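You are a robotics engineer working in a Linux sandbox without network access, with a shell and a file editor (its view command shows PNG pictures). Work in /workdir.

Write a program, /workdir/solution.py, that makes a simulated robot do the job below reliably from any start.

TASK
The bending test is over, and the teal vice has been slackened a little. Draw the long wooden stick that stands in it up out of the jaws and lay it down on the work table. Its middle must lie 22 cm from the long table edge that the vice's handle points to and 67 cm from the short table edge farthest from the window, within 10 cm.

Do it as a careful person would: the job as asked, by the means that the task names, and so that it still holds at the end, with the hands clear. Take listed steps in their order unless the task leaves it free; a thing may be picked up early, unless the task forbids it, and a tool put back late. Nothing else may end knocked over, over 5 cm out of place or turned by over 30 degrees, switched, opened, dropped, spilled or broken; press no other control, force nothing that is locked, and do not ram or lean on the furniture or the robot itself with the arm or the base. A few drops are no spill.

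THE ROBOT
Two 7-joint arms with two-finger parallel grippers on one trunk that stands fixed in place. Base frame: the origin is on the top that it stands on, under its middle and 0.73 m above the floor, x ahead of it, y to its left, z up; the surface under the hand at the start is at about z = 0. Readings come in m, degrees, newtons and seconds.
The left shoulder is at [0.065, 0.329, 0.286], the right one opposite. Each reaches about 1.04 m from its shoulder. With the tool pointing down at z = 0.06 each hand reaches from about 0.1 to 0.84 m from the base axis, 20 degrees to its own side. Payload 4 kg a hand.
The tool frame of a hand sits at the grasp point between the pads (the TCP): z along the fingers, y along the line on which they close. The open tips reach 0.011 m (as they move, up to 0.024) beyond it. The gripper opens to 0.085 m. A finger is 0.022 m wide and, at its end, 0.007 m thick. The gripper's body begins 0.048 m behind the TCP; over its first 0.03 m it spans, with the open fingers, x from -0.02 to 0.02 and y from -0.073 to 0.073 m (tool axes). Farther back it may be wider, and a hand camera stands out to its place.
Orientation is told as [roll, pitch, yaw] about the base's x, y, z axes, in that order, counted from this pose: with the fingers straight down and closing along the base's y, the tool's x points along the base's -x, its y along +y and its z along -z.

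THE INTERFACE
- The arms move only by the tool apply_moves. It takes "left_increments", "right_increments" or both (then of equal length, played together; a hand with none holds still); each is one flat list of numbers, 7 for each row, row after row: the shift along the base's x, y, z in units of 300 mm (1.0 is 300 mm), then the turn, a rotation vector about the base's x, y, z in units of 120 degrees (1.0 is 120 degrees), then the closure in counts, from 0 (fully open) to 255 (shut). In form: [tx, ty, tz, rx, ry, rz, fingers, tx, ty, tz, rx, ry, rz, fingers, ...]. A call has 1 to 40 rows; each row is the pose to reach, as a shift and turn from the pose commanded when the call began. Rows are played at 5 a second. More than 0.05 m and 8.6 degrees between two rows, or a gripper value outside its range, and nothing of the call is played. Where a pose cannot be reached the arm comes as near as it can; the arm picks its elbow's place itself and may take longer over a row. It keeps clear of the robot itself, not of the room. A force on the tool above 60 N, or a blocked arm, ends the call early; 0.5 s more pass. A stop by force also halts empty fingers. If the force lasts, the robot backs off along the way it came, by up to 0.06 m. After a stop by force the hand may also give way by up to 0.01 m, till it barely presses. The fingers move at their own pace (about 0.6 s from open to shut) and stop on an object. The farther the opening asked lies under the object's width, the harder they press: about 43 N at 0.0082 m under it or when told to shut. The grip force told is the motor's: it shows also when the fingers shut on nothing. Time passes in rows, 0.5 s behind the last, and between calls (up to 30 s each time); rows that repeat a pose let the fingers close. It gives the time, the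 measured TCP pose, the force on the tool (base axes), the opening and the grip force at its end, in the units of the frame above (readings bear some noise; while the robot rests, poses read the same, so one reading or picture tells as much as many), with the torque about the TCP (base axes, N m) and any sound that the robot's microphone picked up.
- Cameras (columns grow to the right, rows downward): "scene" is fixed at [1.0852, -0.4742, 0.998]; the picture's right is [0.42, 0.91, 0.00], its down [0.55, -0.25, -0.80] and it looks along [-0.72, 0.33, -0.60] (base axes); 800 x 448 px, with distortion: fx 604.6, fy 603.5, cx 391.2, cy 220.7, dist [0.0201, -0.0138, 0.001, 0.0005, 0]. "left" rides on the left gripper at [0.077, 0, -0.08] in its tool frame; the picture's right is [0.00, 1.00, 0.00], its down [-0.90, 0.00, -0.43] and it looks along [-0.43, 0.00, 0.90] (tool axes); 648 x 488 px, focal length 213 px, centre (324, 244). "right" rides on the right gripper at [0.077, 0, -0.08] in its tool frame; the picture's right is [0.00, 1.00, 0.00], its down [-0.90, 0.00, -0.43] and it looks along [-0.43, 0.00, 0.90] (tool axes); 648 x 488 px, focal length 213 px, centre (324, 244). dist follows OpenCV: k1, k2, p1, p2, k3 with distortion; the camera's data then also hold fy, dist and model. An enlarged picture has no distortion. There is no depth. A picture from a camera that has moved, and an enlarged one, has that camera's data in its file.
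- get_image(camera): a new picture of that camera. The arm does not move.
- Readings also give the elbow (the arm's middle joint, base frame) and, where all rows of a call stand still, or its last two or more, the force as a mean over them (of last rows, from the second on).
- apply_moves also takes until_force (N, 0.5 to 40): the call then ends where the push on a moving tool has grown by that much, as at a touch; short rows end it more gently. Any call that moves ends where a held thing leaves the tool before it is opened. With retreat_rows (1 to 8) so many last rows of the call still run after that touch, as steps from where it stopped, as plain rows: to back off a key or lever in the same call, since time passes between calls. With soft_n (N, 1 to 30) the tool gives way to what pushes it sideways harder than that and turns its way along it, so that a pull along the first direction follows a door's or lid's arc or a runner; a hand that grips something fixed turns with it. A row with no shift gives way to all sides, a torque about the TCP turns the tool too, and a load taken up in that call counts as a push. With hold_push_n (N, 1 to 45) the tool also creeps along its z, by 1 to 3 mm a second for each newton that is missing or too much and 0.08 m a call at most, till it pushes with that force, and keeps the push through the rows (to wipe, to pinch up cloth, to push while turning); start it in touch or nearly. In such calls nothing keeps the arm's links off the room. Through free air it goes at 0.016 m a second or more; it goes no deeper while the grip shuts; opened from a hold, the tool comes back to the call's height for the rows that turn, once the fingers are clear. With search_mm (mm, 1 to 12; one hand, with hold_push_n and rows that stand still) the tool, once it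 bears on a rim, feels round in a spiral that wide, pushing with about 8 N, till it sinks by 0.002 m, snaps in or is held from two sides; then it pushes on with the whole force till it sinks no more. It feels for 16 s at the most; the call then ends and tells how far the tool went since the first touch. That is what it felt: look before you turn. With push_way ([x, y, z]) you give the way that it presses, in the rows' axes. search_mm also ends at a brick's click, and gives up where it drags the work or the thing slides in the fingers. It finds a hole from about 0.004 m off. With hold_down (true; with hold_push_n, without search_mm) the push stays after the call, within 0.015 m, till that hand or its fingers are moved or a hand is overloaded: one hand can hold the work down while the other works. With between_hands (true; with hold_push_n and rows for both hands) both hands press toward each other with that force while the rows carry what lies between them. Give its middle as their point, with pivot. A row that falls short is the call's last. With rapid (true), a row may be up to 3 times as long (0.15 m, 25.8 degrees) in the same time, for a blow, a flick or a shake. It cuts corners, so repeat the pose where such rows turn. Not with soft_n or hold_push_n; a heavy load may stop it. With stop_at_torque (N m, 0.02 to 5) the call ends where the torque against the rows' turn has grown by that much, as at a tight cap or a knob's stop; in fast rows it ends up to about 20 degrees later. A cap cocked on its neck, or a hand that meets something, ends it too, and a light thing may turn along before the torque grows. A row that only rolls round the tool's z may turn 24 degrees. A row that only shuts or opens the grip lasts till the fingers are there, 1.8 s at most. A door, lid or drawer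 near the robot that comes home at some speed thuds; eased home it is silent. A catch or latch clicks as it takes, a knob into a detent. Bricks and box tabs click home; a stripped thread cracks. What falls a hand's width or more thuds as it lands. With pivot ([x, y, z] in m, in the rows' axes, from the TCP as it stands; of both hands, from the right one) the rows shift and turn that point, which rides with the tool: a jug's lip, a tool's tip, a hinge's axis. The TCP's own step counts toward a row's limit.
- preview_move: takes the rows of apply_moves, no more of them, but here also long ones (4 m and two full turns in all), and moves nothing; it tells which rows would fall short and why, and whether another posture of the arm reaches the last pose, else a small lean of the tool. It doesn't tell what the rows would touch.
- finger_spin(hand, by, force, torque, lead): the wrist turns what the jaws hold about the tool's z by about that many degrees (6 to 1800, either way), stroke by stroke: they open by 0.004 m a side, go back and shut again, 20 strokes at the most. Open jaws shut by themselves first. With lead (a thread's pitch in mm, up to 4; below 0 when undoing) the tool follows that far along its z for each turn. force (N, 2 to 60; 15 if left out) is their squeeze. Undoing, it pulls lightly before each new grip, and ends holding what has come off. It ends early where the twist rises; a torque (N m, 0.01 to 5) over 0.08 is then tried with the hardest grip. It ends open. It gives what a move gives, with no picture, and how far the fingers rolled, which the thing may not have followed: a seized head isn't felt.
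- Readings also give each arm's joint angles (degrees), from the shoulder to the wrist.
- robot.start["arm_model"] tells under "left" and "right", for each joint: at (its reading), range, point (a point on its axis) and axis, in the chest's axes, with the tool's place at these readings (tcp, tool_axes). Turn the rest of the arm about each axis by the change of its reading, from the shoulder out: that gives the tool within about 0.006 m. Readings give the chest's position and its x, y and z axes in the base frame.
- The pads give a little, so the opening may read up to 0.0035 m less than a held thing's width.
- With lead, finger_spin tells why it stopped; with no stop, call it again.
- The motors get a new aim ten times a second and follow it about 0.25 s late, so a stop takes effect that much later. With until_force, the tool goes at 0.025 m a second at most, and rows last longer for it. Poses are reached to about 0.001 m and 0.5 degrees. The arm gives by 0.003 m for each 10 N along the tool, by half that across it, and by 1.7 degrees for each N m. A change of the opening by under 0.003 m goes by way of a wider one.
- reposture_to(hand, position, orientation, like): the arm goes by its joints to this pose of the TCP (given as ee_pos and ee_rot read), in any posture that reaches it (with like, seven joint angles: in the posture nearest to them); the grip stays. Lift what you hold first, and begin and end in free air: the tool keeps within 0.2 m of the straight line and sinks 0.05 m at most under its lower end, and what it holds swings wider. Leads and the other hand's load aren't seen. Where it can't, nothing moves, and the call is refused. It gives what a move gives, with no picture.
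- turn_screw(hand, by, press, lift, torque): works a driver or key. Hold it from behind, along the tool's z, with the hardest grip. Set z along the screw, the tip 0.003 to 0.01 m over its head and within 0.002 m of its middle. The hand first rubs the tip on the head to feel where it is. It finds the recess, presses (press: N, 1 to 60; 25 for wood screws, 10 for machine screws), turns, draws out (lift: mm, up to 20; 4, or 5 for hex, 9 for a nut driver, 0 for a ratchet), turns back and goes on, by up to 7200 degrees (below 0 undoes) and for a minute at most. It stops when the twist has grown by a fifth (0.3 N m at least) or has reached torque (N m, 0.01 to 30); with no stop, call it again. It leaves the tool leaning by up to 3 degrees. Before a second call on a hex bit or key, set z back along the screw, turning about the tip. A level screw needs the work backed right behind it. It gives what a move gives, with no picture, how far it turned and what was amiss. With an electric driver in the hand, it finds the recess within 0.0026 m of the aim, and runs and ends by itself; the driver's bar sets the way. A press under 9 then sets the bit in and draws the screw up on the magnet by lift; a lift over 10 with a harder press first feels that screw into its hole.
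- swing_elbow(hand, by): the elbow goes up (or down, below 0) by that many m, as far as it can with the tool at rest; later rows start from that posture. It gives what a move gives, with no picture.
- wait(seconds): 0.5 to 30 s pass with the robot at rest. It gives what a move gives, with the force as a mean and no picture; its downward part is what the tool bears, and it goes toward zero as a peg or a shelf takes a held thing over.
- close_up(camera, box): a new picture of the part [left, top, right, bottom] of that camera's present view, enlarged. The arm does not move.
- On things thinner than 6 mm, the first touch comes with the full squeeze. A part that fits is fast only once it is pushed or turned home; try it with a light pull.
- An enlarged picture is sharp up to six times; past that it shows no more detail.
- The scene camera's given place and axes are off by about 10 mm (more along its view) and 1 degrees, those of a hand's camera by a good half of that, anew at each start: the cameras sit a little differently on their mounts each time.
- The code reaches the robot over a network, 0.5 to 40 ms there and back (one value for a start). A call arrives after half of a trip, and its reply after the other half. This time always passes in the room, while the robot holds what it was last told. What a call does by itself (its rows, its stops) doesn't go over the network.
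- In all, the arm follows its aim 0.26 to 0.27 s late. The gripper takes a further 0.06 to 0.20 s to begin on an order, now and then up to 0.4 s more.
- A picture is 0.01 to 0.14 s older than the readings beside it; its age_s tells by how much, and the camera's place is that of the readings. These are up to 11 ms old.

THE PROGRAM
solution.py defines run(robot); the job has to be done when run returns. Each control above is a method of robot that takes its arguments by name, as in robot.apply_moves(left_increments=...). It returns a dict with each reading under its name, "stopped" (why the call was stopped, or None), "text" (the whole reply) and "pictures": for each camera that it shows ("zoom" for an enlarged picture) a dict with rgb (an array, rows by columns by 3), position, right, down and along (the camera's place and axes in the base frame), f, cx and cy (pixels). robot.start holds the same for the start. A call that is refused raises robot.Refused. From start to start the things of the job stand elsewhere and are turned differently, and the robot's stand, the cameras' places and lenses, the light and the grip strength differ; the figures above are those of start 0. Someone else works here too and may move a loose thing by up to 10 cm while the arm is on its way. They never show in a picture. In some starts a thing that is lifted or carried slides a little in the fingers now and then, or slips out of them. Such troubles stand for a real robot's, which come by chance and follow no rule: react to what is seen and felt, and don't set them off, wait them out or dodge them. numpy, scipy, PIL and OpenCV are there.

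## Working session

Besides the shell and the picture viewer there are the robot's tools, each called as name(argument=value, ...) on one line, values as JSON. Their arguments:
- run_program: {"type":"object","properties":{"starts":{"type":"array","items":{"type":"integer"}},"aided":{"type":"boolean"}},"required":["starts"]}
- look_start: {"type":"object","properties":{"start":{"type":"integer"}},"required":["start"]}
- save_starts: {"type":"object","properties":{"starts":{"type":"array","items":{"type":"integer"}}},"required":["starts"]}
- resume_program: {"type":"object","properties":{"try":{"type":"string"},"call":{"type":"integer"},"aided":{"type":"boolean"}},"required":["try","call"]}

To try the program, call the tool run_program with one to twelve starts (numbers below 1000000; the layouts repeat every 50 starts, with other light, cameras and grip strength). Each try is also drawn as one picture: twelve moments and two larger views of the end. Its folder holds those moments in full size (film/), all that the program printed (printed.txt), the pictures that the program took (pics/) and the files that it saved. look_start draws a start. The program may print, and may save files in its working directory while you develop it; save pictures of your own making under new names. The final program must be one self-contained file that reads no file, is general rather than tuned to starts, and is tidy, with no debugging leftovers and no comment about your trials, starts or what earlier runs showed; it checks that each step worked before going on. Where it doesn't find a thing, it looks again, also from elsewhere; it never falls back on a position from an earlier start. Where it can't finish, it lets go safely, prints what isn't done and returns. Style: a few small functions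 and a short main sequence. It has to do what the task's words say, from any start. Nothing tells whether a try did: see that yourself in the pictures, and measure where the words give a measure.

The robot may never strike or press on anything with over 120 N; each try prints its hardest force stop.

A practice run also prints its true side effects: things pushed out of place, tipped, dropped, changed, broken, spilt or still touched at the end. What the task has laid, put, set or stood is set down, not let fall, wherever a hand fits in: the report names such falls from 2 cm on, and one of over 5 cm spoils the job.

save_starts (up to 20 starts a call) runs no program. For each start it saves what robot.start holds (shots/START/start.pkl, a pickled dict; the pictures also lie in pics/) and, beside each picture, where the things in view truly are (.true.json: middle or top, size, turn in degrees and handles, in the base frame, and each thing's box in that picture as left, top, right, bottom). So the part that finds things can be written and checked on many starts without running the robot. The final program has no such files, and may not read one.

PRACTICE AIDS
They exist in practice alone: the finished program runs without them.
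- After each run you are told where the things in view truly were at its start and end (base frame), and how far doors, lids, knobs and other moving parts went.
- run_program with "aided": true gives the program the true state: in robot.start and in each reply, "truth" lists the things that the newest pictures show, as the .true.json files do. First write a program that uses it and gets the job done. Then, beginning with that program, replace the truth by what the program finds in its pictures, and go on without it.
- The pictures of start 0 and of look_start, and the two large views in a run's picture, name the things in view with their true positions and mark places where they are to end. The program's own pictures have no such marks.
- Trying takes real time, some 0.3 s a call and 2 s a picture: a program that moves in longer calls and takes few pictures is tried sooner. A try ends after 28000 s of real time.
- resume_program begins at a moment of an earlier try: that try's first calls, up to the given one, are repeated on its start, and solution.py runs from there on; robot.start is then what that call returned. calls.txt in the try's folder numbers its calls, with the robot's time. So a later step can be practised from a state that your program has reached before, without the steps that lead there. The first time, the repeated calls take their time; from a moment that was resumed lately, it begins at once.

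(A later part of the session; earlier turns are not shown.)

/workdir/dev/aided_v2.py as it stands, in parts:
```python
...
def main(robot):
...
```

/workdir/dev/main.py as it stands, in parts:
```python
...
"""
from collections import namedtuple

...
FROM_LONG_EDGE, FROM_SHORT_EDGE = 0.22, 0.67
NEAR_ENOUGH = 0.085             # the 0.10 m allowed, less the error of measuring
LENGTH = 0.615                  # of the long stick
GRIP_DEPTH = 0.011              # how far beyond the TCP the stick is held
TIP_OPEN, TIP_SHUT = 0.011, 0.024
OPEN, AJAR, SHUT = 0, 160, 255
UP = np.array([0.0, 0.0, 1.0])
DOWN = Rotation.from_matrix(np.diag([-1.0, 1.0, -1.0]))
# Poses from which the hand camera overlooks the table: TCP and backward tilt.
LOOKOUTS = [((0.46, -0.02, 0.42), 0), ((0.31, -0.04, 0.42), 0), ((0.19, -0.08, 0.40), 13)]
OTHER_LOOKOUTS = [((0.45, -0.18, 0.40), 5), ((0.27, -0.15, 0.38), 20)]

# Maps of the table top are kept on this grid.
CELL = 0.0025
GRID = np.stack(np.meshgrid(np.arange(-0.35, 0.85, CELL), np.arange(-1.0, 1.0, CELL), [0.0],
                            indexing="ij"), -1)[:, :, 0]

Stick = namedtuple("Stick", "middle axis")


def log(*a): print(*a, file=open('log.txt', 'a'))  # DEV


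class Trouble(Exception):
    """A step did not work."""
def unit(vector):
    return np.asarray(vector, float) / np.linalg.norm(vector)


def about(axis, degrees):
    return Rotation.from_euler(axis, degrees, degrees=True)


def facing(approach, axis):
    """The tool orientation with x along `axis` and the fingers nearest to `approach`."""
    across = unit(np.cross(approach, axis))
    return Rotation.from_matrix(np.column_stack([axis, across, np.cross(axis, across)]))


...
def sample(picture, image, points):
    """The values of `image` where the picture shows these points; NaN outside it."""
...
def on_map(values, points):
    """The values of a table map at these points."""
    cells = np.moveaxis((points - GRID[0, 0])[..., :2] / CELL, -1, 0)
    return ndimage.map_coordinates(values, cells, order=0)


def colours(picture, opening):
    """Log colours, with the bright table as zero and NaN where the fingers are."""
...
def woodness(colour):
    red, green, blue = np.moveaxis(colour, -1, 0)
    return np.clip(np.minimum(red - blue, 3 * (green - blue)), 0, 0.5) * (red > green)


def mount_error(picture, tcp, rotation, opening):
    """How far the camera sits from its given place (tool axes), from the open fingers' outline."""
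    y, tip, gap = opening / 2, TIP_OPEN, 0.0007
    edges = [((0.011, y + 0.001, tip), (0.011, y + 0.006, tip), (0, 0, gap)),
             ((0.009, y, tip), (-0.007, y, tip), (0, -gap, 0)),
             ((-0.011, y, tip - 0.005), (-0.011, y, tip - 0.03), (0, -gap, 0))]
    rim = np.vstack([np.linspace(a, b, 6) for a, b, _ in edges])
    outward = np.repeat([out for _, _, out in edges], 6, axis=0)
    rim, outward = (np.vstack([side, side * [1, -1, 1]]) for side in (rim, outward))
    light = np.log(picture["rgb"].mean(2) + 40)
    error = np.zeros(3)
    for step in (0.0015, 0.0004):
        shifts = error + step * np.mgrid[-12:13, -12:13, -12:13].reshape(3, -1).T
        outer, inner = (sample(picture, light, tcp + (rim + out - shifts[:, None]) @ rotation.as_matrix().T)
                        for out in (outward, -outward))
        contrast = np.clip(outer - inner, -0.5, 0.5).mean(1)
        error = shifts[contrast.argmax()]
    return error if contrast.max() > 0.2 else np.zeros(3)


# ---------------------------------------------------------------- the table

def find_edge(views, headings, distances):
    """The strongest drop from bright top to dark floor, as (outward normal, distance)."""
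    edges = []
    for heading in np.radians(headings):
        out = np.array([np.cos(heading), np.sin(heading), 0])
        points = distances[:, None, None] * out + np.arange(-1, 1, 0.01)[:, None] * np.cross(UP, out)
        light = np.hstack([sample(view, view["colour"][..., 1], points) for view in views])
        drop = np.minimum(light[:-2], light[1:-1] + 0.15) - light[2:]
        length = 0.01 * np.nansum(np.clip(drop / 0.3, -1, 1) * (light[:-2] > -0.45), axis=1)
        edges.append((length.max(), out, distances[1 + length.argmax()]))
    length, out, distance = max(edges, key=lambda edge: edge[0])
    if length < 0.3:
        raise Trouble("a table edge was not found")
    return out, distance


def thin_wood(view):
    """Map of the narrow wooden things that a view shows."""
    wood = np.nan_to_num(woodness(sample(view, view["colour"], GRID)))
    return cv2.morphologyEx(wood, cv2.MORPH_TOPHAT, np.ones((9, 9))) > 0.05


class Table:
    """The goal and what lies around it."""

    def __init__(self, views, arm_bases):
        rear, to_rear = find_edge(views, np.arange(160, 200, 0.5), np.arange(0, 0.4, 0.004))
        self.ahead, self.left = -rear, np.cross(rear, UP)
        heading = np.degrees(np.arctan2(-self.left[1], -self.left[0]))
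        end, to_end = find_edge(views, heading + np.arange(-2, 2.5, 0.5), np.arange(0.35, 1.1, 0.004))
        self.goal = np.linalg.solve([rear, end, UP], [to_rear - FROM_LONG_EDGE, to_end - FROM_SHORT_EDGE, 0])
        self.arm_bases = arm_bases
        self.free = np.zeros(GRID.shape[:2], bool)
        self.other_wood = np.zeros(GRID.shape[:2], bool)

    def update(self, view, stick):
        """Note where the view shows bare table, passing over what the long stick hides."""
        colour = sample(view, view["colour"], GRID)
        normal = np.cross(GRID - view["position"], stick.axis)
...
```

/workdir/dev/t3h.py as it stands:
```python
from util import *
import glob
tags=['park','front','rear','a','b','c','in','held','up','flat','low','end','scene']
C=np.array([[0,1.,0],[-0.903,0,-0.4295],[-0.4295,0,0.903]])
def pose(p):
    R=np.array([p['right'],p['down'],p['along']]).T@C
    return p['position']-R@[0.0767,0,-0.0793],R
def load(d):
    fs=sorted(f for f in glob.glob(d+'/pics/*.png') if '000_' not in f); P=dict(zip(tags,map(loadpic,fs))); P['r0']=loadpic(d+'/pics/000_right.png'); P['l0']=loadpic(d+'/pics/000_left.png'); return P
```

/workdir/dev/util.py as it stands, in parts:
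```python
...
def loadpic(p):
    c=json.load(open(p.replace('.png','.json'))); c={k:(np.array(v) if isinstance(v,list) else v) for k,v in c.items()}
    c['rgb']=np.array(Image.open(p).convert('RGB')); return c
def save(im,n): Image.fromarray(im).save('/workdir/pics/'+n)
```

```bash
cd /workdir && python3 - <<'E'
s=open('dev/main.py').read()
head=s[:s.index("# ---------------------------------------------------------------- the table")]
head=head.replace("""LENGTH = 0.615                  # of the long stick
GRIP_DEPTH = 0.011              # how far beyond the TCP the stick is held
TIP_OPEN, TIP_SHUT = 0.011, 0.024
""","""LENGTH = 0.615                  # of the long stick
GRIP_DEPTH = 0.011              # how far beyond the TCP the stick is held
ATTEMPTS = 5
""").replace("y, tip, gap = opening / 2, TIP_OPEN, 0.0007","y, tip, gap = opening / 2, 0.011, 0.0007")
head=head.replace("""LOOKOUTS = [((0.46, -0.02, 0.42), 0), ((0.31, -0.04, 0.42), 0), ((0.19, -0.08, 0.40), 13)]
OTHER_LOOKOUTS = [((0.45, -0.18, 0.40), 5), ((0.27, -0.15, 0.38), 20)]
""","""LOOKOUTS = [((0.46, -0.02, 0.42), 0), ((0.31, -0.04, 0.42), 0), ((0.19, -0.08, 0.40), 13),
            ((0.27, -0.17, 0.38), 20), ((0.45, -0.18, 0.40), 5), ((0.52, 0.08, 0.42), 10)]
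READY = np.array([0.25, -0.10, 0.42])
""")
body='''# ---------------------------------------------------------------- the table

def find_edge(views, headings, distances):
    """The strongest drop from bright top to dark floor, as (outward normal, distance), or None."""
    edges = []
    for heading in np.radians(headings):
        out = np.array([np.cos(heading), np.sin(heading), 0])
        points = distances[:, None, None] * out + np.arange(-1, 1, 0.01)[:, None] * np.cross(UP, out)
        light = np.hstack([sample(view, view["colour"][..., 1], points) for view in views])
        drop = np.minimum(light[:-2], light[1:-1] + 0.15) - light[2:]
        length = 0.01 * np.nansum(np.clip(drop / 0.3, -1, 1) * (light[:-2] > -0.45), axis=1)
        edges.append((length.max(), out, distances[1 + length.argmax()]))
    length, out, distance = max(edges, key=lambda edge: edge[0])
    return (out, distance) if length > 0.3 else None


def find_edges(views):
    """The long edge behind the robot and the short edge to its right, or None."""
    rear = find_edge(views, np.arange(160, 200, 0.5), np.arange(0, 0.4, 0.004))
    if rear is None:
        return None
    heading = np.degrees(np.arctan2(rear[0][1], rear[0][0])) + 90
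    end = find_edge(views, heading + np.arange(-2, 2.5, 0.5), np.arange(0.35, 1.1, 0.004))
    return end and (rear, end)


def thin_wood(view):
    """Map of the narrow wooden things that a view shows."""
    wood = np.nan_to_num(woodness(sample(view, view["colour"], GRID)))
    return cv2.morphologyEx(wood, cv2.MORPH_TOPHAT, np.ones((9, 9))) > 0.05


class Table:
    """The goal and what lies around it."""

    def __init__(self, edges, arm_bases):
        (rear, to_rear), (end, to_end) = edges
        self.goal = np.linalg.solve([rear, end, UP], [to_rear - FROM_LONG_EDGE, to_end - FROM_SHORT_EDGE, 0])
        self.ahead, self.left = -rear, np.cross(rear, UP)
        self.arm_bases = arm_bases
        self.free = np.zeros(GRID.shape[:2], bool)
        self.other_wood = np.zeros(GRID.shape[:2], bool)

    def update(self, view, stick):
        """Note where the view shows bare table or other wood, passing over what the long stick hides."""
        rays, to_stick = GRID - view["position"], stick.middle - view["position"]
        normal = np.cross(rays, stick.axis)
        hidden = ((abs(normal @ to_stick) < 0.013 * np.linalg.norm(normal, axis=2))
                  & (np.cross(GRID - stick.middle, stick.axis) @ np.cross(to_stick, stick.axis) > 0))
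        colour = sample(view, view["colour"], GRID)
        seen = np.isfinite(colour).all(2) & ~hidden
        coded = np.clip(200 + 100 * np.nan_to_num(colour, nan=-0.1), 0, 255).astype("u1")
        around = cv2.medianBlur(coded, 21).astype(float)
        plain = abs(cv2.blur(coded, (2, 2)) - around).max(2) < 13
        bare = plain & (around.min(2) > 145) & (np.ptp(around, axis=2) < 20)
        self.free[seen] = bare[seen]
        self.other_wood |= ndimage.binary_dilation(thin_wood(view) & seen, iterations=5)

    def clearance(self):
        """Map of the distance to the nearest thing, edge or arm base."""
        room = ndimage.distance_transform_edt(self.free) * CELL
        for base in self.arm_bases:
            room = np.minimum(room, np.linalg.norm(GRID - base, axis=2) - 0.05)
        return room

    def hand_fits(self, points):
        """Whether a hand that points down at these points stays off the robot's post and arm bases."""
        return (np.linalg.norm(points[..., :2], axis=-1) > 0.145) & np.all(
            [np.linalg.norm((points - base)[..., :2], axis=-1) > 0.2 for base in self.arm_bases], axis=0)

    def free_place(self, held_at):
        """The clear place nearest to the goal for a stick held this far from its middle."""
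        room = self.clearance()
        middles = self.goal + np.mgrid[-0.1:0.1:0.004, -0.25:0.25:0.01, 0:1].reshape(3, -1).T
        miss = np.linalg.norm(middles - self.goal, axis=1)
        places = []
        for turn in np.arange(-12, 13, 2):
            axis = about("z", turn).apply(self.left)
            hand = middles + held_at * axis
            line = middles[:, None] + np.linspace(-0.01 - LENGTH / 2, LENGTH / 2 + 0.01, 80)[:, None] * axis
            gap = np.minimum(on_map(room, line).min(1), on_map(room, hand) - 0.01)
            cost = (miss + 10 * np.maximum(miss - 0.075, 0) + 3 * np.maximum(0.025 - gap, 0)
                    + 0.001 * abs(turn) + 10 * ~self.hand_fits(hand) + (gap < 0.006))
            places.append((cost.min(), Stick(middles[cost.argmin()], axis)))
        return min(places, key=lambda place: place[0])[1]

    def free_grip(self, stick, base):
        """How far from its middle the arm on this base best takes the lying stick."""
        offsets = np.linspace(-0.27, 0.27, 55)
        spots = stick.middle + offsets[:, None] * stick.axis
        fits = self.hand_fits(spots) & (np.linalg.norm(spots - base, axis=1) < 0.75)
        cost = abs(offsets) + 4 * np.maximum(0.05 - on_map(self.clearance(), spots), 0) + ~fits
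        return offsets[cost.argmin()]


# ---------------------------------------------------------------- the stick

def find_vice(views):
    """The middle of the largest teal patch, or None."""
    red, green, blue = np.moveaxis([sample(view, view["colour"], GRID + 0.03 * UP) for view in views], -1, 0)
    teal = (green - red > 0.2) & (blue - red > 0.15) & (abs(green - blue) < 0.2)
    teal = ndimage.binary_opening(teal.any(0), iterations=2)
    labels, _ = ndimage.label(ndimage.binary_dilation(teal, iterations=6))
    sizes = np.bincount(labels[teal], minlength=1)
    return GRID[teal & (labels == sizes.argmax())].mean(0) if sizes.max() * CELL ** 2 > 0.002 else None


def sight(view, guess, reach):
    """Points along the guess, moved sideways to where the view shows the stick, or None."""
    along = np.linspace(-0.22, 0.22, 89)
    line = guess.middle + along[:, None] * guess.axis
    across = unit(np.cross(guess.axis, guess.middle - view["position"]))
    offsets = np.arange(-reach - 0.014, reach + 0.014, 0.0005)
    wood = woodness(view["colour"])
    best, found = 0.08, None
    for slope in np.linspace(-4 * reach, 4 * reach, 61):
        sheared = line + slope * along[:, None] * across
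        strip = sample(view, wood, sheared[:, None] + offsets[:, None] * across)
        strip = ndimage.gaussian_filter1d(strip, 5, axis=1, truncate=2.5)
        ridge = strip[:, 28:-28] - np.maximum(strip[:, :-56], strip[:, 56:])
        seen = np.isfinite(ridge)
        score = np.nansum(np.minimum(ridge, 0.3), axis=0) / np.maximum(seen.sum(0), 25)
        k = score.argmax()
        if score[k] > best:
            best, found = score[k], sheared[seen[:, k]] + offsets[28 + k] * across
    return found


def locate(views, guess, reach):
    """The stick within `reach` of a guess, from its bearings in several views, or None."""
    sideways = np.linalg.svd([guess.axis])[2][1:]
    rows, misses = list(0.01 * np.eye(4)), [0.0] * 4
    for view in views:
        points = sight(view, guess, reach)
        if points is None:
            continue
        normal = unit(np.cross(points[0] - view["position"], points[-1] - view["position"]))
        for point in points[[0, -1]]:
            along = (point - guess.middle) @ guess.axis
            rows.append(np.r_[sideways @ normal, along * sideways @ normal])
            misses.append(normal @ (point - guess.middle - along * guess.axis))
    if len(rows) < 8:
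        return None
    shift, lean = np.linalg.lstsq(rows, misses, rcond=None)[0].reshape(2, 2) @ sideways
    if np.linalg.norm(lean) < 0.05:     # too slight to be told from the cameras' errors
        shift, lean = np.linalg.lstsq(np.array(rows)[:, :2], misses, rcond=None)[0] @ sideways, 0
    return Stick(guess.middle + shift, unit(guess.axis + lean))


def find_standing(views):
    """The stick upright in the vice, or None."""
    vice = find_vice(views)
    stick = None if vice is None else locate(views, Stick(vice + LENGTH / 2 * UP, UP), 0.08)
    if stick is None or not stick.upright or np.linalg.norm(stick.middle - LENGTH / 2 * stick.axis - vice) > 0.09:
        return None
    return stick


def find_lying(views, table):
    """The long stick on the table, as the longest line of thin wood that is new there, or None."""
    points = GRID[np.any([thin_wood(view) for view in views], axis=0) & ~table.other_wood]
    if len(points) < 100:
        return None
    nearness = 1 / (1 + 2 * np.linalg.norm(points - table.goal, axis=1))
    lines = []
    for axis in about("z", np.arange(-90, 90, 0.5)).apply(table.left):
        lanes = np.round((points @ np.cross(UP, axis) + 2) / 0.005).astype(int)
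        votes = np.convolve(np.bincount(lanes, nearness), [1, 2, 1], "same")
        lines.append((votes.max(), axis, points[abs(lanes - votes.argmax()) <= 1]))
    _, axis, inside = max(lines, key=lambda line: line[0])
    centre, steps = inside.mean(0), np.arange(-1, 1, 0.005)
    present = np.histogram((inside - centre) @ axis, steps)[0] > 0
    cover = ndimage.uniform_filter1d(present.astype(float), round(LENGTH / 0.005))
    shift = steps[:-1][cover > cover.max() - 0.01].mean()
    return Stick(centre + shift * axis + 0.004 * UP, axis) if cover.max() > 0.55 else None


# ---------------------------------------------------------------- the hands

class Hand:
    """One arm, moved along straight lines between tool poses."""

    def __init__(self, robot, side):
        self.robot, self.side, self.reading = robot, side, robot.start
        self.base = np.array(robot.start["arm_model"][side]["point"][0]) * [1, 1, 0]
        self.closure, self.mount = OPEN, None

    def read(self, name):
        return np.array(self.reading[f"{self.side}_{name}"])

    @property
    def position(self):
        return self.read("ee_pos")

    @property
    def rotation(self):
        return about("xyz", self.read("ee_rot")) * DOWN

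    @property
    def holding(self):
        return self.closure == SHUT and 0.002 < self.read("opening") < 0.014

    def play(self, poses, **options):
        """Pass through the poses and settle on the last; true if the call was not stopped."""
        rows = [[*(position - self.position) / 0.3,
                 *(rotation * self.rotation.inv()).as_rotvec(degrees=True) / 120, self.closure]
                for position, rotation in poses + 2 * poses[-1:]]
        self.reading = self.robot.apply_moves(**{f"{self.side}_increments": np.ravel(rows).tolist()}, **options)
        log('  ', self.side, *[self.read(k).tolist() for k in ('ee_pos', 'force', 'torque', 'opening', 'joint angles')], self.reading['time'], [l for l in self.reading['text'].split('\\n') if not l.startswith(('left_', 'right_', 'time', 'chest', 'stops so')) and 'joints allow' not in l])  # DEV
        return not self.reading["stopped"]

    def line_to(self, position, rotation=None, step=0.03):
        """Poses along a straight line, starting and ending softly."""
        shift = position - self.position
        turn = np.zeros(3) if rotation is None else (rotation * self.rotation.inv()).as_rotvec()
        count = min(38, 1 + int(max(np.linalg.norm(shift) / step, np.degrees(np.linalg.norm(turn)) / 5)))
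        return [(self.position + part * shift, Rotation.from_rotvec(part * turn) * self.rotation)
                for part in np.sin(np.pi / 2 * np.arange(1, count + 1) / count) ** 2]

    def move(self, position, rotation=None, step=0.03, within=0.01):
        if not self.play(self.line_to(position, rotation, step)):
            raise Trouble(self.reading["stopped"])
        if np.linalg.norm(self.position - position) > within:
            raise Trouble(f"the {self.side} hand did not reach {np.round(position, 2)}")

    def feel(self, position, force=4):
        """Move gently toward a position; true if something resisted on the way."""
        return not self.play(self.line_to(position, step=0.004), until_force=force)

    def fingers(self, closure):
        self.closure = closure
        self.play(4 * [(self.position, self.rotation)])

    def rest(self, seconds):
        self.reading = self.robot.wait(seconds=seconds)

    def look(self):
        self.rest(0.5)
        view = dict(self.robot.get_image(camera=self.side)["pictures"][self.side])
        if self.mount is None:
            self.mount = mount_error(view, self.position, self.rotation, self.read("opening"))
        view["position"] = view["position"] + self.rotation.apply(self.mount)
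        view["colour"] = colours(view, self.read("opening"))
        return view


# ---------------------------------------------------------------- the steps

def search(hand, views, find, what):
    """Add views, three at least and then one by one, until `find` makes something of them."""
    while True:
        found = find(views) if len(views) >= 3 else None
        if found:
            return found
        if len(views) == len(LOOKOUTS):
            raise Trouble(f"{what} could not be found")
        position, tilt = LOOKOUTS[len(views)]
        hand.move(np.array(position), about("y", tilt) * DOWN, within=0.05)
        views.append(hand.look())


def look_closely(hand, views, guess, rotation, back):
    """Refine a guess of the stick from two more views, taken this far back from it on either side."""
    views = list(views)
    for aside in (0.08, -0.06):
        hand.move(guess.middle + rotation.apply([0.05, aside, -back]), rotation, within=0.03)
        views.append(hand.look())
    stick = locate(views, guess, 0.035)
    log('near', stick)  # DEV
    if stick is None or locate(views[-2:], stick, 0.015) is None:
        raise Trouble("the stick was not seen from near by")
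    return stick


def stand_aside(hand, stick):
    """Step the left hand back from the stick, then swing it outward about its own base."""
    position = hand.position + 0.04 * unit((hand.position - stick.middle) * [1, 1, 0])
    position[2] = min(position[2], 0.44)
    hand.move(position, within=0.03)
    arm, rotation = hand.position - hand.base, hand.rotation
    swing = 65 - np.degrees(np.arctan2(arm[1], arm[0]))
    hand.play([(hand.base + turn.apply(arm), turn * rotation) for turn in about("z", np.linspace(0, swing, 25))])
    if np.linalg.norm((hand.position - stick.middle)[:2]) < 0.2:
        raise Trouble("the left hand did not get out of the way")


def grip(hand):
    hand.fingers(SHUT)
    if not hand.holding:
        raise Trouble("the fingers missed the stick")


def give_way(hand, across):
    """Shift the hand across the jaws until the stick in them is no longer bent."""
    for _ in range(3):
        hand.rest(2)
        push = hand.read("force") @ across
        log('push', push, hand.read("torque"))  # DEV
        if abs(push) < 0.4:
            return
        hand.move(hand.position + 0.0009 * np.clip(push, -5, 5) * across)


def pull_free(hand, axis, across):
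    """Pull the stick up lightly; where it catches on a jaw, ease back and rock it a little."""
    start = hand.position
    for rock in 0.001 * np.array([0, -1, 1, -2, 2, -3, 3]):
        give_way(hand, across)
        hand.move(hand.position + rock * across)
        if not hand.feel(hand.position + (0.14 - (hand.position - start) @ axis) * axis, force=10):
            break
        if not hand.holding:
            raise Trouble("the stick slipped out of the fingers")
        hand.move(hand.position - 0.004 * axis)
    else:
        raise Trouble("the stick is caught in the jaws")
    torque = hand.read("torque")
    hand.move(hand.position + 0.008 * across)
    if np.linalg.norm(hand.read("torque") - torque) > 0.14:
        hand.move(hand.position - 0.008 * across)
        raise Trouble("the stick slid in the fingers and is still in the jaws")


def draw_out(hand, stick, table, views):
    """Take the standing stick at its middle and draw it up out of the vice."""
    stick = look_closely(hand, views, Stick(stick.middle, UP), facing(table.left, UP), 0.08)
    rotation = facing(table.left, stick.axis)
    hand.move(stick.middle - rotation.apply([0, 0, 0.06]), rotation)
    hand.move(stick.middle - rotation.apply([0, 0, GRIP_DEPTH]), step=0.01)
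    grip(hand)
    pull_free(hand, stick.axis, table.ahead)
    return 0.0


def pick_up(hand, stick, table, views):
    """Take the lying stick from above; returns how far from its middle it is held."""
    held_at = table.free_grip(stick, hand.base)
    rotation = facing(-UP, stick.axis)
    hand.move(stick.middle + held_at * stick.axis + 0.25 * UP, rotation, within=0.03)
    stick = look_closely(hand, [], stick, rotation, 0.22)
    spot = stick.middle + held_at * stick.axis
    hand.closure = AJAR
    hand.move(spot + 0.07 * UP, facing(-UP, stick.axis))
    if hand.feel(spot + 0.006 * UP):
        hand.move(hand.position + 0.003 * UP)
    grip(hand)
    hand.move(spot * [1, 1, 0] + 0.27 * UP, step=0.02)
    room_to_turn = 0.17 + (LENGTH / 2 + abs(held_at)) * abs(stick.axis[0])
    hand.move(np.maximum(hand.position, [room_to_turn, -1, 0]), within=0.05)
    return held_at


def lay_down(hand, table, held_at):
    """Bring the stick level, look at its place once more and lower it until the table bears."""
    place = table.free_place(held_at)
    hand.move(place.middle + held_at * place.axis + 0.11 * table.ahead + 0.27 * UP, facing(-UP, place.axis))
    view = hand.look()
    table.update(view, Stick(hand.position - GRIP_DEPTH * UP, place.axis))
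    place = table.free_place(held_at)
    log('place', place)  # DEV
    spot = place.middle + held_at * place.axis
    hand.move(spot + 0.12 * UP, facing(-UP, place.axis))
    hand.move(spot + 0.05 * UP, step=0.02)
    if not (hand.feel(spot + 0.01 * UP) and hand.holding):
        raise Trouble("the stick was not set down")
    hand.fingers(AJAR)


def let_go(hand, table):
    """Lower anything still held until it bears, open the fingers and draw back."""
    if hand.holding:
        hand.feel(hand.position * [1, 1, 0], force=8)
    if hand.closure == SHUT:
        hand.fingers(AJAR)
    hand.move(hand.position - hand.rotation.apply([0, 0, 0.12]), within=0.05)
    hand.closure = OPEN
    hand.move(READY, facing(-UP, table.left), within=0.05)


def transfer(hand, stick, table, views):
    """One attempt to take the stick and lay it at the goal; true if it was set down."""
    try:
        hand.move(READY, facing(-UP, table.left), within=0.05)
        take = draw_out if stick.upright else pick_up
        lay_down(hand, table, take(hand, stick, table, views))
        return True
    except (Trouble, hand.robot.Refused) as trouble:
        print("Attempt broken off:", trouble)
        return False
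    finally:
        let_go(hand, table)


def run(robot):
    left, right = Hand(robot, "left"), Hand(robot, "right")
    try:
        views = []
        table = Table(search(right, views, find_edges, "the table's edges"), [left.base, right.base])
        stick = search(right, views, find_standing, "the stick in the vice")
        log(table.goal, table.left, stick)  # DEV
        for view in views:
            table.update(view, stick)
        stand_aside(left, stick)
        for _ in range(ATTEMPTS):
            laid = transfer(right, stick, table, views)
            views = []
            stick = search(right, views, lambda views: find_standing(views) or find_lying(views, table), "the stick")
            log('found', stick)  # DEV
            miss = np.linalg.norm(stick.middle - table.goal)
            if laid and miss < NEAR_ENOUGH:
                print(f"Done: the stick lies on the table, its middle {100 * miss:.0f} cm from the goal.")
                return
        raise Trouble("no attempt succeeded")
    except (Trouble, robot.Refused) as trouble:
        print(f"Not done: the stick has not been confirmed lying at its place ({trouble}).")
'''
head=head.replace('''Stick = namedtuple("Stick", "middle axis")

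''','''
class Stick(NamedTuple):
    middle: np.ndarray
    axis: np.ndarray

    @property
    def upright(self):
        return self.axis[2] > 0.9

''').replace("from collections import namedtuple","from typing import NamedTuple")
open('solution.py','w').write(head+body)
E
sed -n 1,60p solution.py; cat > dev/t9.py <<'E'
import sys; sys.path.insert(0,'..')
from t3h import *
import solution as S, re, time
np.set_printoptions(precision=3,suppress=True,linewidth=200)
def view(p,m,op=0.085):
    p=dict(p); p['position']=p['position']+pose(p)[1]@m; p['colour']=S.colours(p,op); return p
ims=[]
for d in sorted(glob.glob('../runs/007_*')+glob.glob('../runs/006_*')):
    n=int(d.split('start')[1])%50
    T=np.array([0.2845 if n in(2,8) else 0.3345,0.322 if n in (3,4,10,16,17) else 0.272,0.3075])
    P=[loadpic(f) for f in sorted(glob.glob(d+'/pics/*.png')) if '000_' not in f]
    m=S.mount_error(P[0],pose(P[0])[0],S.Rotation.from_matrix(pose(P[0])[1]),0.085)
    V=[view(p,m,0.006 if i==5 else 0.085) for i,p in enumerate(P)]
    t0=time.time()
    tab=S.Table(S.find_edges(V[:3]),[np.array([.06,.33,0]),np.array([.06,-.33,0])])
    st=S.find_standing(V[:3]); nr=S.locate(V[:5],S.Stick(st.middle,S.UP),0.035)
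    for v in V[:3]: tab.update(v,st)
    pl=tab.free_place(0)
    o=[d[-7:],(tab.goal-(T+[-.2,-.312,0]))[:2]*1000//1,(S.find_vice(V[:3])-T)[:2]*1000//1,(st.middle-T)[:2]*1000//1,st.axis[:2],(nr.middle-T)[:2]*1000//1,nr.axis[:2],S.locate(V[3:5],nr,0.015) is not None,pl.middle[:2]]
    if len(V)>6:
        f1=tab.free.copy()
        tcp,R=pose(P[5]); tab.update(V[5],S.Stick(tcp-0.011*S.UP,R[:,0]))
        ly=S.find_lying(V[6:],tab)
        o+=[tab.free_place(0).middle[:2],S.find_standing(V[6:]),ly and ly.middle[:2]]
        ims.append(np.dstack([tab.free*160+f1*60,tab.other_wood*255,np.any([S.thin_wood(v) for v in V[6:]],0)*255]).astype('u1')[80:420,80:720])
    print(*o,round(time.time()-t0,1))
save(np.vstack([np.hstack(ims[i:i+2]) for i in (0,4)]),'m.png')
E
cd dev && python3 t9.py
```

```text
"""Draw the long stick out of the vice and lay it on the work table.

The right hand takes the stick at its middle from the side, so that a quarter
turn brings it level with the fingers pointing down. The robot stands at the
long table edge that the vice's handle points to, with the window to its left.
"""
from typing import NamedTuple

import cv2
import numpy as np
from scipy import ndimage
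from scipy.spatial.transform import Rotation

FROM_LONG_EDGE, FROM_SHORT_EDGE = 0.22, 0.67
NEAR_ENOUGH = 0.085             # the 0.10 m allowed, less the error of measuring
LENGTH = 0.615                  # of the long stick
GRIP_DEPTH = 0.011              # how far beyond the TCP the stick is held
ATTEMPTS = 5
OPEN, AJAR, SHUT = 0, 160, 255
UP = np.array([0.0, 0.0, 1.0])
DOWN = Rotation.from_matrix(np.diag([-1.0, 1.0, -1.0]))

# Poses from which the hand camera overlooks the table: TCP and backward tilt.
LOOKOUTS = [((0.46, -0.02, 0.42), 0), ((0.31, -0.04, 0.42), 0), ((0.19, -0.08, 0.40), 13),
            ((0.27, -0.17, 0.38), 20), ((0.45, -0.18, 0.40), 5), ((0.52, 0.08, 0.42), 10)]
READY = np.array([0.25, -0.10, 0.42])

# Maps of the table top are kept on this grid.
CELL = 0.0025
GRID = np.stack(np.meshgrid(np.arange(-0.35, 0.85, CELL), np.arange(-1.0, 1.0, CELL), [0.0],
                            indexing="ij"), -1)[:, :, 0]


class Stick(NamedTuple):
    middle: np.ndarray
    axis: np.ndarray

    @property
    def upright(self):
        return self.axis[2] > 0.9


def log(*a): print(*a, file=open('log.txt', 'a'))  # DEV


class Trouble(Exception):
    """A step did not work."""


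def unit(vector):
    return np.asarray(vector, float) / np.linalg.norm(vector)


def about(axis, degrees):
    return Rotation.from_euler(axis, degrees, degrees=True)


def facing(approach, axis):
    """The tool orientation with x along `axis` and the fingers nearest to `approach`."""
    across = unit(np.cross(approach, axis))
start10 [ 13. -12.] [ 6. 25.] [ 3. -2.] [0. 0.] [ 1. -5.] [0. 0.] True [ 0.148 -0.001] [ 0.148 -0.001] None [ 0.149 -0.012] 9.8
_start2 [11. -1.] [ 1. 26.] [-3. -1.] [0. 0.] [-3. -5.] [0. 0.] True [ 0.136 -0.051] [ 0.128 -0.071] None [ 0.13  -0.072] 6.1
start11 [  9. -10.] [ 2. 23.] [0. 0.] [0. 0.] [-1. -1.] [0. 0.] True [ 0.144 -0.049] [ 0.148 -0.049] None [ 0.148 -0.057] 5.2
start12 [13.  7.] [ 5. 35.] [2. 0.] [0. 0.] [ 2. -1.] [0. 0.] True [ 0.148 -0.032] [ 0.148 -0.032] None [ 0.145 -0.032] 5.1
start14 [ 9. -2.] [ 3. 30.] [1. 3.] [0. 0.] [-1.  0.] [0. 0.] True [ 0.144 -0.041] [ 0.144 -0.041] None [ 0.144 -0.044] 5.6
start15 [5. 1.] [-4. 29.] [-5.  1.] [0. 0.] [-3.  1.] [0. 0.] True [ 0.14  -0.039] [ 0.14  -0.039] None [ 0.137 -0.039] 7.6
start16 [ 1. -5.] [-4. 26.] [-4. -2.] [0. 0.] [-4. -7.] [0. 0.] True [0.148 0.005] 3.0
start19 [10.  1.] [-3. 31.] [-5.  1.] [0. 0.] [-4.  2.] [0. 0.] True [ 0.145 -0.039] [ 0.145 -0.039] None [ 0.14  -0.045] 6.3
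start50 [5. 3.] [-2. 32.] [-3. -1.] [0. 0.] [-3. -2.] [0. 0.] True [ 0.144 -0.036] [ 0.144 -0.036] None [ 0.139 -0.035] 5.1
start51 [ 9. 15.] [ 1. 39.] [-2.  3.] [0. 0.] [-2.  2.] [0. 0.] True [ 0.144 -0.024] [ 0.144 -0.024] None [ 0.144 -0.018] 5.7
start52 [3. 4.] [ 0. 30.] [-1.  1.] [0. 0.] [0. 0.] [0. 0.] True [ 0.136 -0.055] 8.5
start53 [  5. -15.] [-1. 19.] [ 1. -5.] [0. 0.] [ 1. -4.] [0. 0.] True [ 0.148 -0.004] [ 0.148 -0.004] None [ 0.144 -0.012] 11.0
start54 [5. 3.] [-2. 34.] [-4.  0.] [0. 0.] [-4. -5.] [0. 0.] True [0.148 0.013] [0.148 0.013] None [0.145 0.017] 8.6
start55 [ 9. -2.] [ 1. 28.] [ 1. -1.] [0. 0.] [ 0. -1.] [0. 0.] True [ 0.144 -0.041] [ 0.144 -0.041] None [ 0.143 -0.047] 5.2
```

View /workdir/pics/m.png

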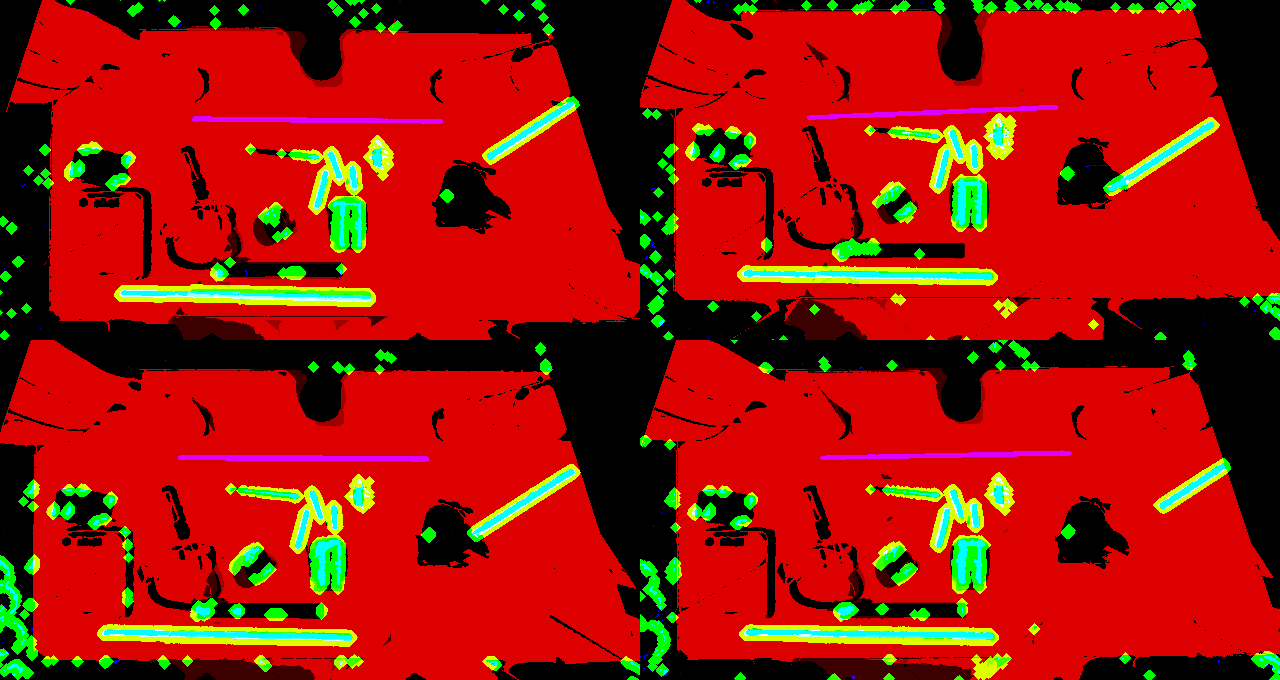

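```bash
cd /workdir && sed -i 's/^GRIP_DEPTH = 0.011 /GRIP_DEPTH = 0.009 /' solution.py && cp solution.py dev/main.py && grep -n "^GRIP" solution.py
```

```text
17:GRIP_DEPTH = 0.009              # how far beyond the TCP the stick is held
```

run_program(starts=[16,52,56,58])

```text
start 16: the program ran to its end; ended at 89 s after 45 calls; force stops 0; side effects: none; picture: runs/010_start16/film.png
truly, at the start (base frame, m): long wooden stick middle [0.335, 0.322, 0.308], turned 0.0 degrees; work table top [0.285, -0.09, 0.0], turned 0.0 degrees; long wooden stick middle [0.335, 0.322, 0.419], turned to -0.0 degrees (shut 0.0, open 100.0); long wooden stick middle [0.335, 0.322, 0.475], turned to -0.0 degrees (shut 0.0, open 100.0); long wooden stick middle [0.335, 0.322, 0.363], turned to -0.0 degrees (shut 0.0, open 100.0); long wooden stick middle [0.335, 0.322, 0.531], turned to -0.0 degrees (shut 0.0, open 100.0); long wooden stick middle [0.335, 0.322, 0.587], turned to 0.0 degrees (shut 0.0, open 100.0); long wooden stick middle [0.335, 0.322, 0.252], turned to 0.0 degrees (shut 0.0, open 100.0); long wooden stick middle [0.334, 0.322, 0.196], turned to 0.0 degrees (shut 0.0, open 100.0); long wooden stick middle [0.334, 0.322, 0.14], turned to 0.0 degrees (shut 0.0, open 100.0); long wooden stick middle [0.334, 0.322, 0.084], turned to 0.0 degrees (shut 0.0, open 100.0); pine block middle [0.4, 0.07, 0.019], turned 0.0 degrees; vice jaw middle [0.31, 0.344, 0.047], slid to 0.0065 (shut 0.0, open 0.036); tape measure middle [0.4, -0.1, 0.033], turned 30.0 degrees; vice handle middle [0.251, 0.344, 0.05], turned to 780.0 degrees (shut 0.0, open 4368.0); spare wooden stick middle [0.589, 0.044, 0.003], turned to -0.0 degrees (shut 0.0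, open 100.0)
truly, at the end (base frame, m): long wooden stick middle [0.148, 0.004, 0.005], turned 0.0 degrees; work table top [0.285, -0.09, 0.0], turned 0.0 degrees; pencil middle [0.23, -0.09, 0.004], turned 84.0 degrees; long wooden stick middle [0.148, -0.107, 0.005], turned to 0.0 degrees (shut 0.0, open 100.0); long wooden stick middle [0.148, -0.051, 0.005], turned to 0.0 degrees (shut 0.0, open 100.0); long wooden stick middle [0.149, -0.163, 0.005], turned to 0.0 degrees (shut 0.0, open 100.0); stick offcut middle [0.26, 0.04, 0.003], turned 20.0 degrees; long wooden stick middle [0.149, -0.219, 0.005], turned to 0.0 degrees (shut 0.0, open 100.0); long wooden stick middle [0.148, 0.06, 0.005], turned to -0.0 degrees (shut 0.0, open 100.0); tape measure middle [0.4, -0.1, 0.033], turned 30.0 degrees; stick offcut middle [0.32, 0.005, 0.003], turned -15.0 degrees; stick offcut middle [0.29, 0.085, 0.003], turned 5.0 degrees; long wooden stick middle [0.149, -0.275, 0.005], turned to 0.0 degrees (shut 0.0, open 100.0); long wooden stick middle [0.148, 0.116, 0.005], turned to -0.0 degrees (shut 0.0, open 100.0)
truly, parts that move: long wooden stick turns from 0 (shut) to 100 (open) degrees: -0 at the start, -0 to -0 on the way, -0 at the end; long wooden stick turns from 0 (shut) to 100 (open) degrees: -0 at the start, -0 to -0 on the way, -0 at the end; long wooden stick turns from 0 (shut) to 100 (open) degrees: -0 at the start, -0 to -0 on the way, -0 at the end; long wooden stick turns from 0 (shut) to 100 (open) degrees: -0 at the start, -0 to -0 on the way, -0 at the end; long wooden stick turns from 0 (shut) to 100 (open) degrees: 0 at the start, 0 to 0 on the way, 0 at the end; long wooden stick turns from 0 (shut) to 100 (open) degrees: 0 at the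 start, 0 to 0 on the way, 0 at the end; long wooden stick turns from 0 (shut) to 100 (open) degrees: 0 at the start, 0 to 0 on the way, 0 at the end; long wooden stick turns from 0 (shut) to 100 (open) degrees: 0 at the start, 0 to 0.2 on the way, -0 at the end
Done: the stick lies on the table, its middle 1 cm from the goal.

start 52: the program ran to its end; ended at 87 s after 43 calls; force stops 0; side effects: none; picture: runs/010_start52/film.png
truly, at the start (base frame, m): long wooden stick middle [0.285, 0.272, 0.308], turned 0.0 degrees; work table top [0.235, -0.14, 0.0], turned 0.0 degrees; long wooden stick middle [0.285, 0.272, 0.419], turned to -0.0 degrees (shut 0.0, open 100.0); long wooden stick middle [0.285, 0.272, 0.475], turned to -0.0 degrees (shut 0.0, open 100.0); long wooden stick middle [0.285, 0.272, 0.363], turned to -0.0 degrees (shut 0.0, open 100.0); long wooden stick middle [0.285, 0.272, 0.531], turned to -0.0 degrees (shut 0.0, open 100.0); long wooden stick middle [0.285, 0.272, 0.587], turned to 0.0 degrees (shut 0.0, open 100.0); long wooden stick middle [0.285, 0.272, 0.252], turned to 0.0 degrees (shut 0.0, open 100.0); long wooden stick middle [0.284, 0.272, 0.196], turned to 0.0 degrees (shut 0.0, open 100.0); long wooden stick middle [0.284, 0.272, 0.14], turned to 0.0 degrees (shut 0.0, open 100.0); long wooden stick middle [0.284, 0.272, 0.084], turned to 0.0 degrees (shut 0.0, open 100.0); vice jaw middle [0.26, 0.294, 0.047], slid to 0.0065 (shut 0.0, open 0.036); vice handle middle [0.201, 0.294, 0.05], turned to 780.0 degrees (shut 0.0, open 4368.0); short wooden stick middle [0.308, 0.401, 0.003], turned to -0.0 degrees (shut 0.0, open 100.0); long wooden stick middle [0.284, 0.272, 0.028], turned to 0.0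 degrees (shut 0.0, open 100.0); short wooden stick middle [0.276, 0.452, 0.003], turned to -0.0 degrees (shut 0.0, open 100.0)
truly, at the end (base frame, m): long wooden stick middle [0.136, -0.059, 0.005], turned -1.0 degrees; work table top [0.235, -0.14, 0.0], turned 0.0 degrees; long wooden stick middle [0.135, -0.115, 0.005], turned to 0.0 degrees (shut 0.0, open 100.0); pencil middle [0.18, -0.14, 0.004], turned 84.0 degrees; stick offcut middle [0.21, -0.01, 0.003], turned 20.0 degrees; long wooden stick middle [0.136, -0.003, 0.005], turned to -0.0 degrees (shut 0.0, open 100.0); stick offcut middle [0.27, -0.045, 0.003], turned -15.0 degrees; tape measure middle [0.35, -0.15, 0.033], turned 30.0 degrees; long wooden stick middle [0.134, -0.17, 0.005], turned to 0.0 degrees (shut 0.0, open 100.0); stick offcut middle [0.24, 0.035, 0.003], turned 5.0 degrees; short wooden stick middle [0.178, 0.603, 0.003], turned to 0.0 degrees (shut 0.0, open 100.0); long wooden stick middle [0.137, 0.053, 0.005], turned to -0.0 degrees (shut 0.0, open 100.0); short wooden stick middle [0.21, 0.552, 0.003], turned to 0.0 degrees (shut 0.0, open 100.0); pine block middle [0.35, 0.02, 0.019], turned 0.0 degrees; long wooden stick middle [0.134, -0.226, 0.005], turned to 0.0 degrees (shut 0.0, open 100.0); short wooden stick middle [0.243, 0.502, 0.003], turned -57.0 degrees
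truly, parts that move: long wooden stick turns from 0 (shut) to 100 (open) degrees: -0 at the start, -0 to -0 on the way, -0 at the end; long wooden stick turns from 0 (shut) to 100 (open) degrees: -0 at the start, -0 to -0 on the way, -0 at the end; long wooden stick turns from 0 (shut) to 100 (open) degrees: -0 at the start, -0 to -0 on the way, -0 at the end; long wooden stick turns from 0 (shut) to 100 (open) degrees: -0 at the start, -0 to -0 on the way, -0 at the end; long wooden stick turns from 0 (shut) to 100 (open) degrees: 0 at the start, 0 to 0 on the way, 0 at the end; long wooden stick turns from 0 (shut) to 100 (open) degrees: 0 at the start, 0 to 0 on the way, 0 at the end; long wooden stick turns from 0 (shut) to 100 (open) degrees: 0 at the start, 0 to 0 on the way, 0 at the end; long wooden stick turns from 0 (shut) to 100 (open) degrees: 0 at the start, 0 to 0 on the way, -0 at the end
Done: the stick lies on the table, its middle 5 cm from the goal.

start 56: the program ran to its end; ended at 85 s after 43 calls; force stops 0; side effects: none; picture: runs/010_start56/film.png
truly, at the start (base frame, m): long wooden stick middle [0.335, 0.272, 0.308], turned 0.0 degrees; work table top [0.285, -0.14, 0.0], turned 0.0 degrees; long wooden stick middle [0.335, 0.272, 0.419], turned to -0.0 degrees (shut 0.0, open 100.0); long wooden stick middle [0.335, 0.272, 0.475], turned to -0.0 degrees (shut 0.0, open 100.0); long wooden stick middle [0.335, 0.272, 0.363], turned to -0.0 degrees (shut 0.0, open 100.0); long wooden stick middle [0.335, 0.272, 0.531], turned to -0.0 degrees (shut 0.0, open 100.0); long wooden stick middle [0.335, 0.272, 0.587], turned to 0.0 degrees (shut 0.0, open 100.0); long wooden stick middle [0.335, 0.272, 0.252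], turned to 0.0 degrees (shut 0.0, open 100.0); long wooden stick middle [0.334, 0.272, 0.196], turned to 0.0 degrees (shut 0.0, open 100.0); long wooden stick middle [0.334, 0.272, 0.14], turned to 0.0 degrees (shut 0.0, open 100.0); long wooden stick middle [0.334, 0.272, 0.084], turned to 0.0 degrees (shut 0.0, open 100.0); vice jaw middle [0.31, 0.294, 0.047], slid to 0.0065 (shut 0.0, open 0.036); vice handle middle [0.251, 0.294, 0.05], turned to 780.0 degrees (shut 0.0, open 4368.0); short wooden stick middle [0.351, 0.452, 0.003], turned to -0.0 degrees (shut 0.0, open 100.0); short wooden stick middle [0.383, 0.401, 0.003], turned to -0.0 degrees (shut 0.0, open 100.0); long wooden stick middle [0.334, 0.272, 0.028], turned to 0.0 degrees (shut 0.0, open 100.0)
truly, at the end (base frame, m): long wooden stick middle [0.141, -0.053, 0.005], turned 0.0 degrees; work table top [0.285, -0.14, 0.0], turned 0.0 degrees; long wooden stick middle [0.141, -0.109, 0.005], turned to 0.0 degrees (shut 0.0, open 100.0); pencil middle [0.23, -0.14, 0.004], turned 84.0 degrees; long wooden stick middle [0.141, 0.002, 0.005], turned to -0.0 degrees (shut 0.0, open 100.0); long wooden stick middle [0.141, -0.165, 0.005], turned to 0.0 degrees (shut 0.0, open 100.0); stick offcut middle [0.26, -0.01, 0.003], turned 20.0 degrees; stick offcut middle [0.32, -0.045, 0.003], turned -15.0 degrees; long wooden stick middle [0.141, 0.058, 0.005], turned to 0.0 degrees (shut 0.0, open 100.0); short wooden stick middle [0.253, 0.603, 0.003], turned to 0.0 degrees (shut 0.0, open 100.0); long wooden stick middle [0.142, -0.221, 0.005], turned to 0.0 degrees (shut 0.0, open 100.0); stick offcut middle [0.29, 0.035, 0.003], turned 5.0 degrees; tape measure middle [0.4, -0.15, 0.033], turned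 30.0 degrees; short wooden stick middle [0.285, 0.552, 0.003], turned to 0.0 degrees (shut 0.0, open 100.0); long wooden stick middle [0.14, 0.114, 0.005], turned to 0.0 degrees (shut 0.0, open 100.0); long wooden stick middle [0.142, -0.277, 0.005], turned to 0.0 degrees (shut 0.0, open 100.0)
truly, parts that move: long wooden stick turns from 0 (shut) to 100 (open) degrees: -0 at the start, -0 to -0 on the way, -0 at the end; long wooden stick turns from 0 (shut) to 100 (open) degrees: -0 at the start, -0 to -0 on the way, -0 at the end; long wooden stick turns from 0 (shut) to 100 (open) degrees: -0 at the start, -0 to -0 on the way, -0 at the end; long wooden stick turns from 0 (shut) to 100 (open) degrees: -0 at the start, -0 to -0 on the way, -0 at the end; long wooden stick turns from 0 (shut) to 100 (open) degrees: 0 at the start, 0 to 0 on the way, 0 at the end; long wooden stick turns from 0 (shut) to 100 (open) degrees: 0 at the start, 0 to 0 on the way, 0 at the end; long wooden stick turns from 0 (shut) to 100 (open) degrees: 0 at the start, 0 to 0 on the way, 0 at the end; long wooden stick turns from 0 (shut) to 100 (open) degrees: 0 at the start, 0 to 0.1 on the way, 0.1 at the end
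Done: the stick lies on the table, its middle 1 cm from the goal.

start 58: the program ran to its end; ended at 89 s after 45 calls; force stops 0; side effects: none; picture: runs/010_start58/film.png
truly, at the start (base frame, m): long wooden stick middle [0.285, 0.272, 0.308], turned 0.0 degrees; work table top [0.235, -0.14, 0.0], turned 0.0 degrees; long wooden stick middle [0.285, 0.272, 0.419], turned to -0.0 degrees (shut 0.0, open 100.0); long wooden stick middle [0.285, 0.272, 0.475], turned to -0.0 degrees (shut 0.0, open 100.0); long wooden stick middle [0.285, 0.272, 0.363], turned to -0.0 degrees (shut 0.0, open 100.0); long wooden stick middle [0.285, 0.272, 0.531], turned to -0.0 degrees (shut 0.0, open 100.0); long wooden stick middle [0.285, 0.272, 0.587], turned to 0.0 degrees (shut 0.0, open 100.0); long wooden stick middle [0.285, 0.272, 0.252], turned to 0.0 degrees (shut 0.0, open 100.0); long wooden stick middle [0.284, 0.272, 0.196], turned to 0.0 degrees (shut 0.0, open 100.0); long wooden stick middle [0.284, 0.272, 0.14], turned to 0.0 degrees (shut 0.0, open 100.0); pine block middle [0.35, 0.02, 0.019], turned 0.0 degrees; long wooden stick middle [0.284, 0.272, 0.084], turned to 0.0 degrees (shut 0.0, open 100.0); spare wooden stick middle [0.541, 0.049, 0.003], turned to -0.0 degrees (shut 0.0, open 100.0); spare wooden stick middle [0.539, -0.006, 0.003], turned to -0.0 degrees (shut 0.0, open 100.0); spare wooden stick middle [0.538, -0.062, 0.003], turned to -0.0 degrees (shut 0.0, open 100.0); tape measure middle [0.35, -0.15, 0.033], turned 30.0 degrees
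truly, at the end (base frame, m): long wooden stick middle [0.123, -0.079, 0.005], turned 2.0 degrees; work table top [0.235, -0.14, 0.0], turned 0.0 degrees; pencil middle [0.18, -0.14, 0.004], turned 84.0 degrees; stick offcut middle [0.21, -0.01, 0.003], turned 20.0 degrees; long wooden stick middle [0.125, -0.135, 0.005], turned to 0.0 degrees (shut 0.0, open 100.0); long wooden stick middle [0.122, -0.023, 0.005], turned to 0.0 degrees (shut 0.0, open 100.0); stick offcut middle [0.27, -0.045, 0.003], turned -15.0 degrees; tape measure middle [0.35, -0.15, 0.033], turned 30.0 degrees; long wooden stick middle [0.127, -0.191, 0.005], turned to 0.0 degrees (shut 0.0, open 100.0); stick offcut middle [0.24, 0.035, 0.003], turned 5.0 degrees; long wooden stick middle [0.12, 0.033, 0.005], turned to 0.0 degrees (shut 0.0, open 100.0); pine block middle [0.35, 0.02, 0.019], turned 0.0 degrees; long wooden stick middle [0.129, -0.246, 0.005], turned to 0.0 degrees (shut 0.0, open 100.0); long wooden stick middle [0.118, 0.089, 0.005], turned to 0.0 degrees (shut 0.0, open 100.0)
truly, parts that move: long wooden stick turns from 0 (shut) to 100 (open) degrees: -0 at the start, -0 to -0 on the way, -0 at the end; long wooden stick turns from 0 (shut) to 100 (open) degrees: -0 at the start, -0 to -0 on the way, -0 at the end; long wooden stick turns from 0 (shut) to 100 (open) degrees: -0 at the start, -0 to -0 on the way, 0 at the end; long wooden stick turns from 0 (shut) to 100 (open) degrees: -0 at the start, -0 to -0 on the way, -0 at the end; long wooden stick turns from 0 (shut) to 100 (open) degrees: 0 at the start, 0 to 0 on the way, 0 at the end; long wooden stick turns from 0 (shut) to 100 (open) degrees: 0 at the start, 0 to 0 on the way, -0 at the end; long wooden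 stick turns from 0 (shut) to 100 (open) degrees: 0 at the start, 0 to 0 on the way, 0 at the end; long wooden stick turns from 0 (shut) to 100 (open) degrees: 0 at the start, 0 to 0 on the way, -0 at the end
Done: the stick lies on the table, its middle 5 cm from the goal.
```

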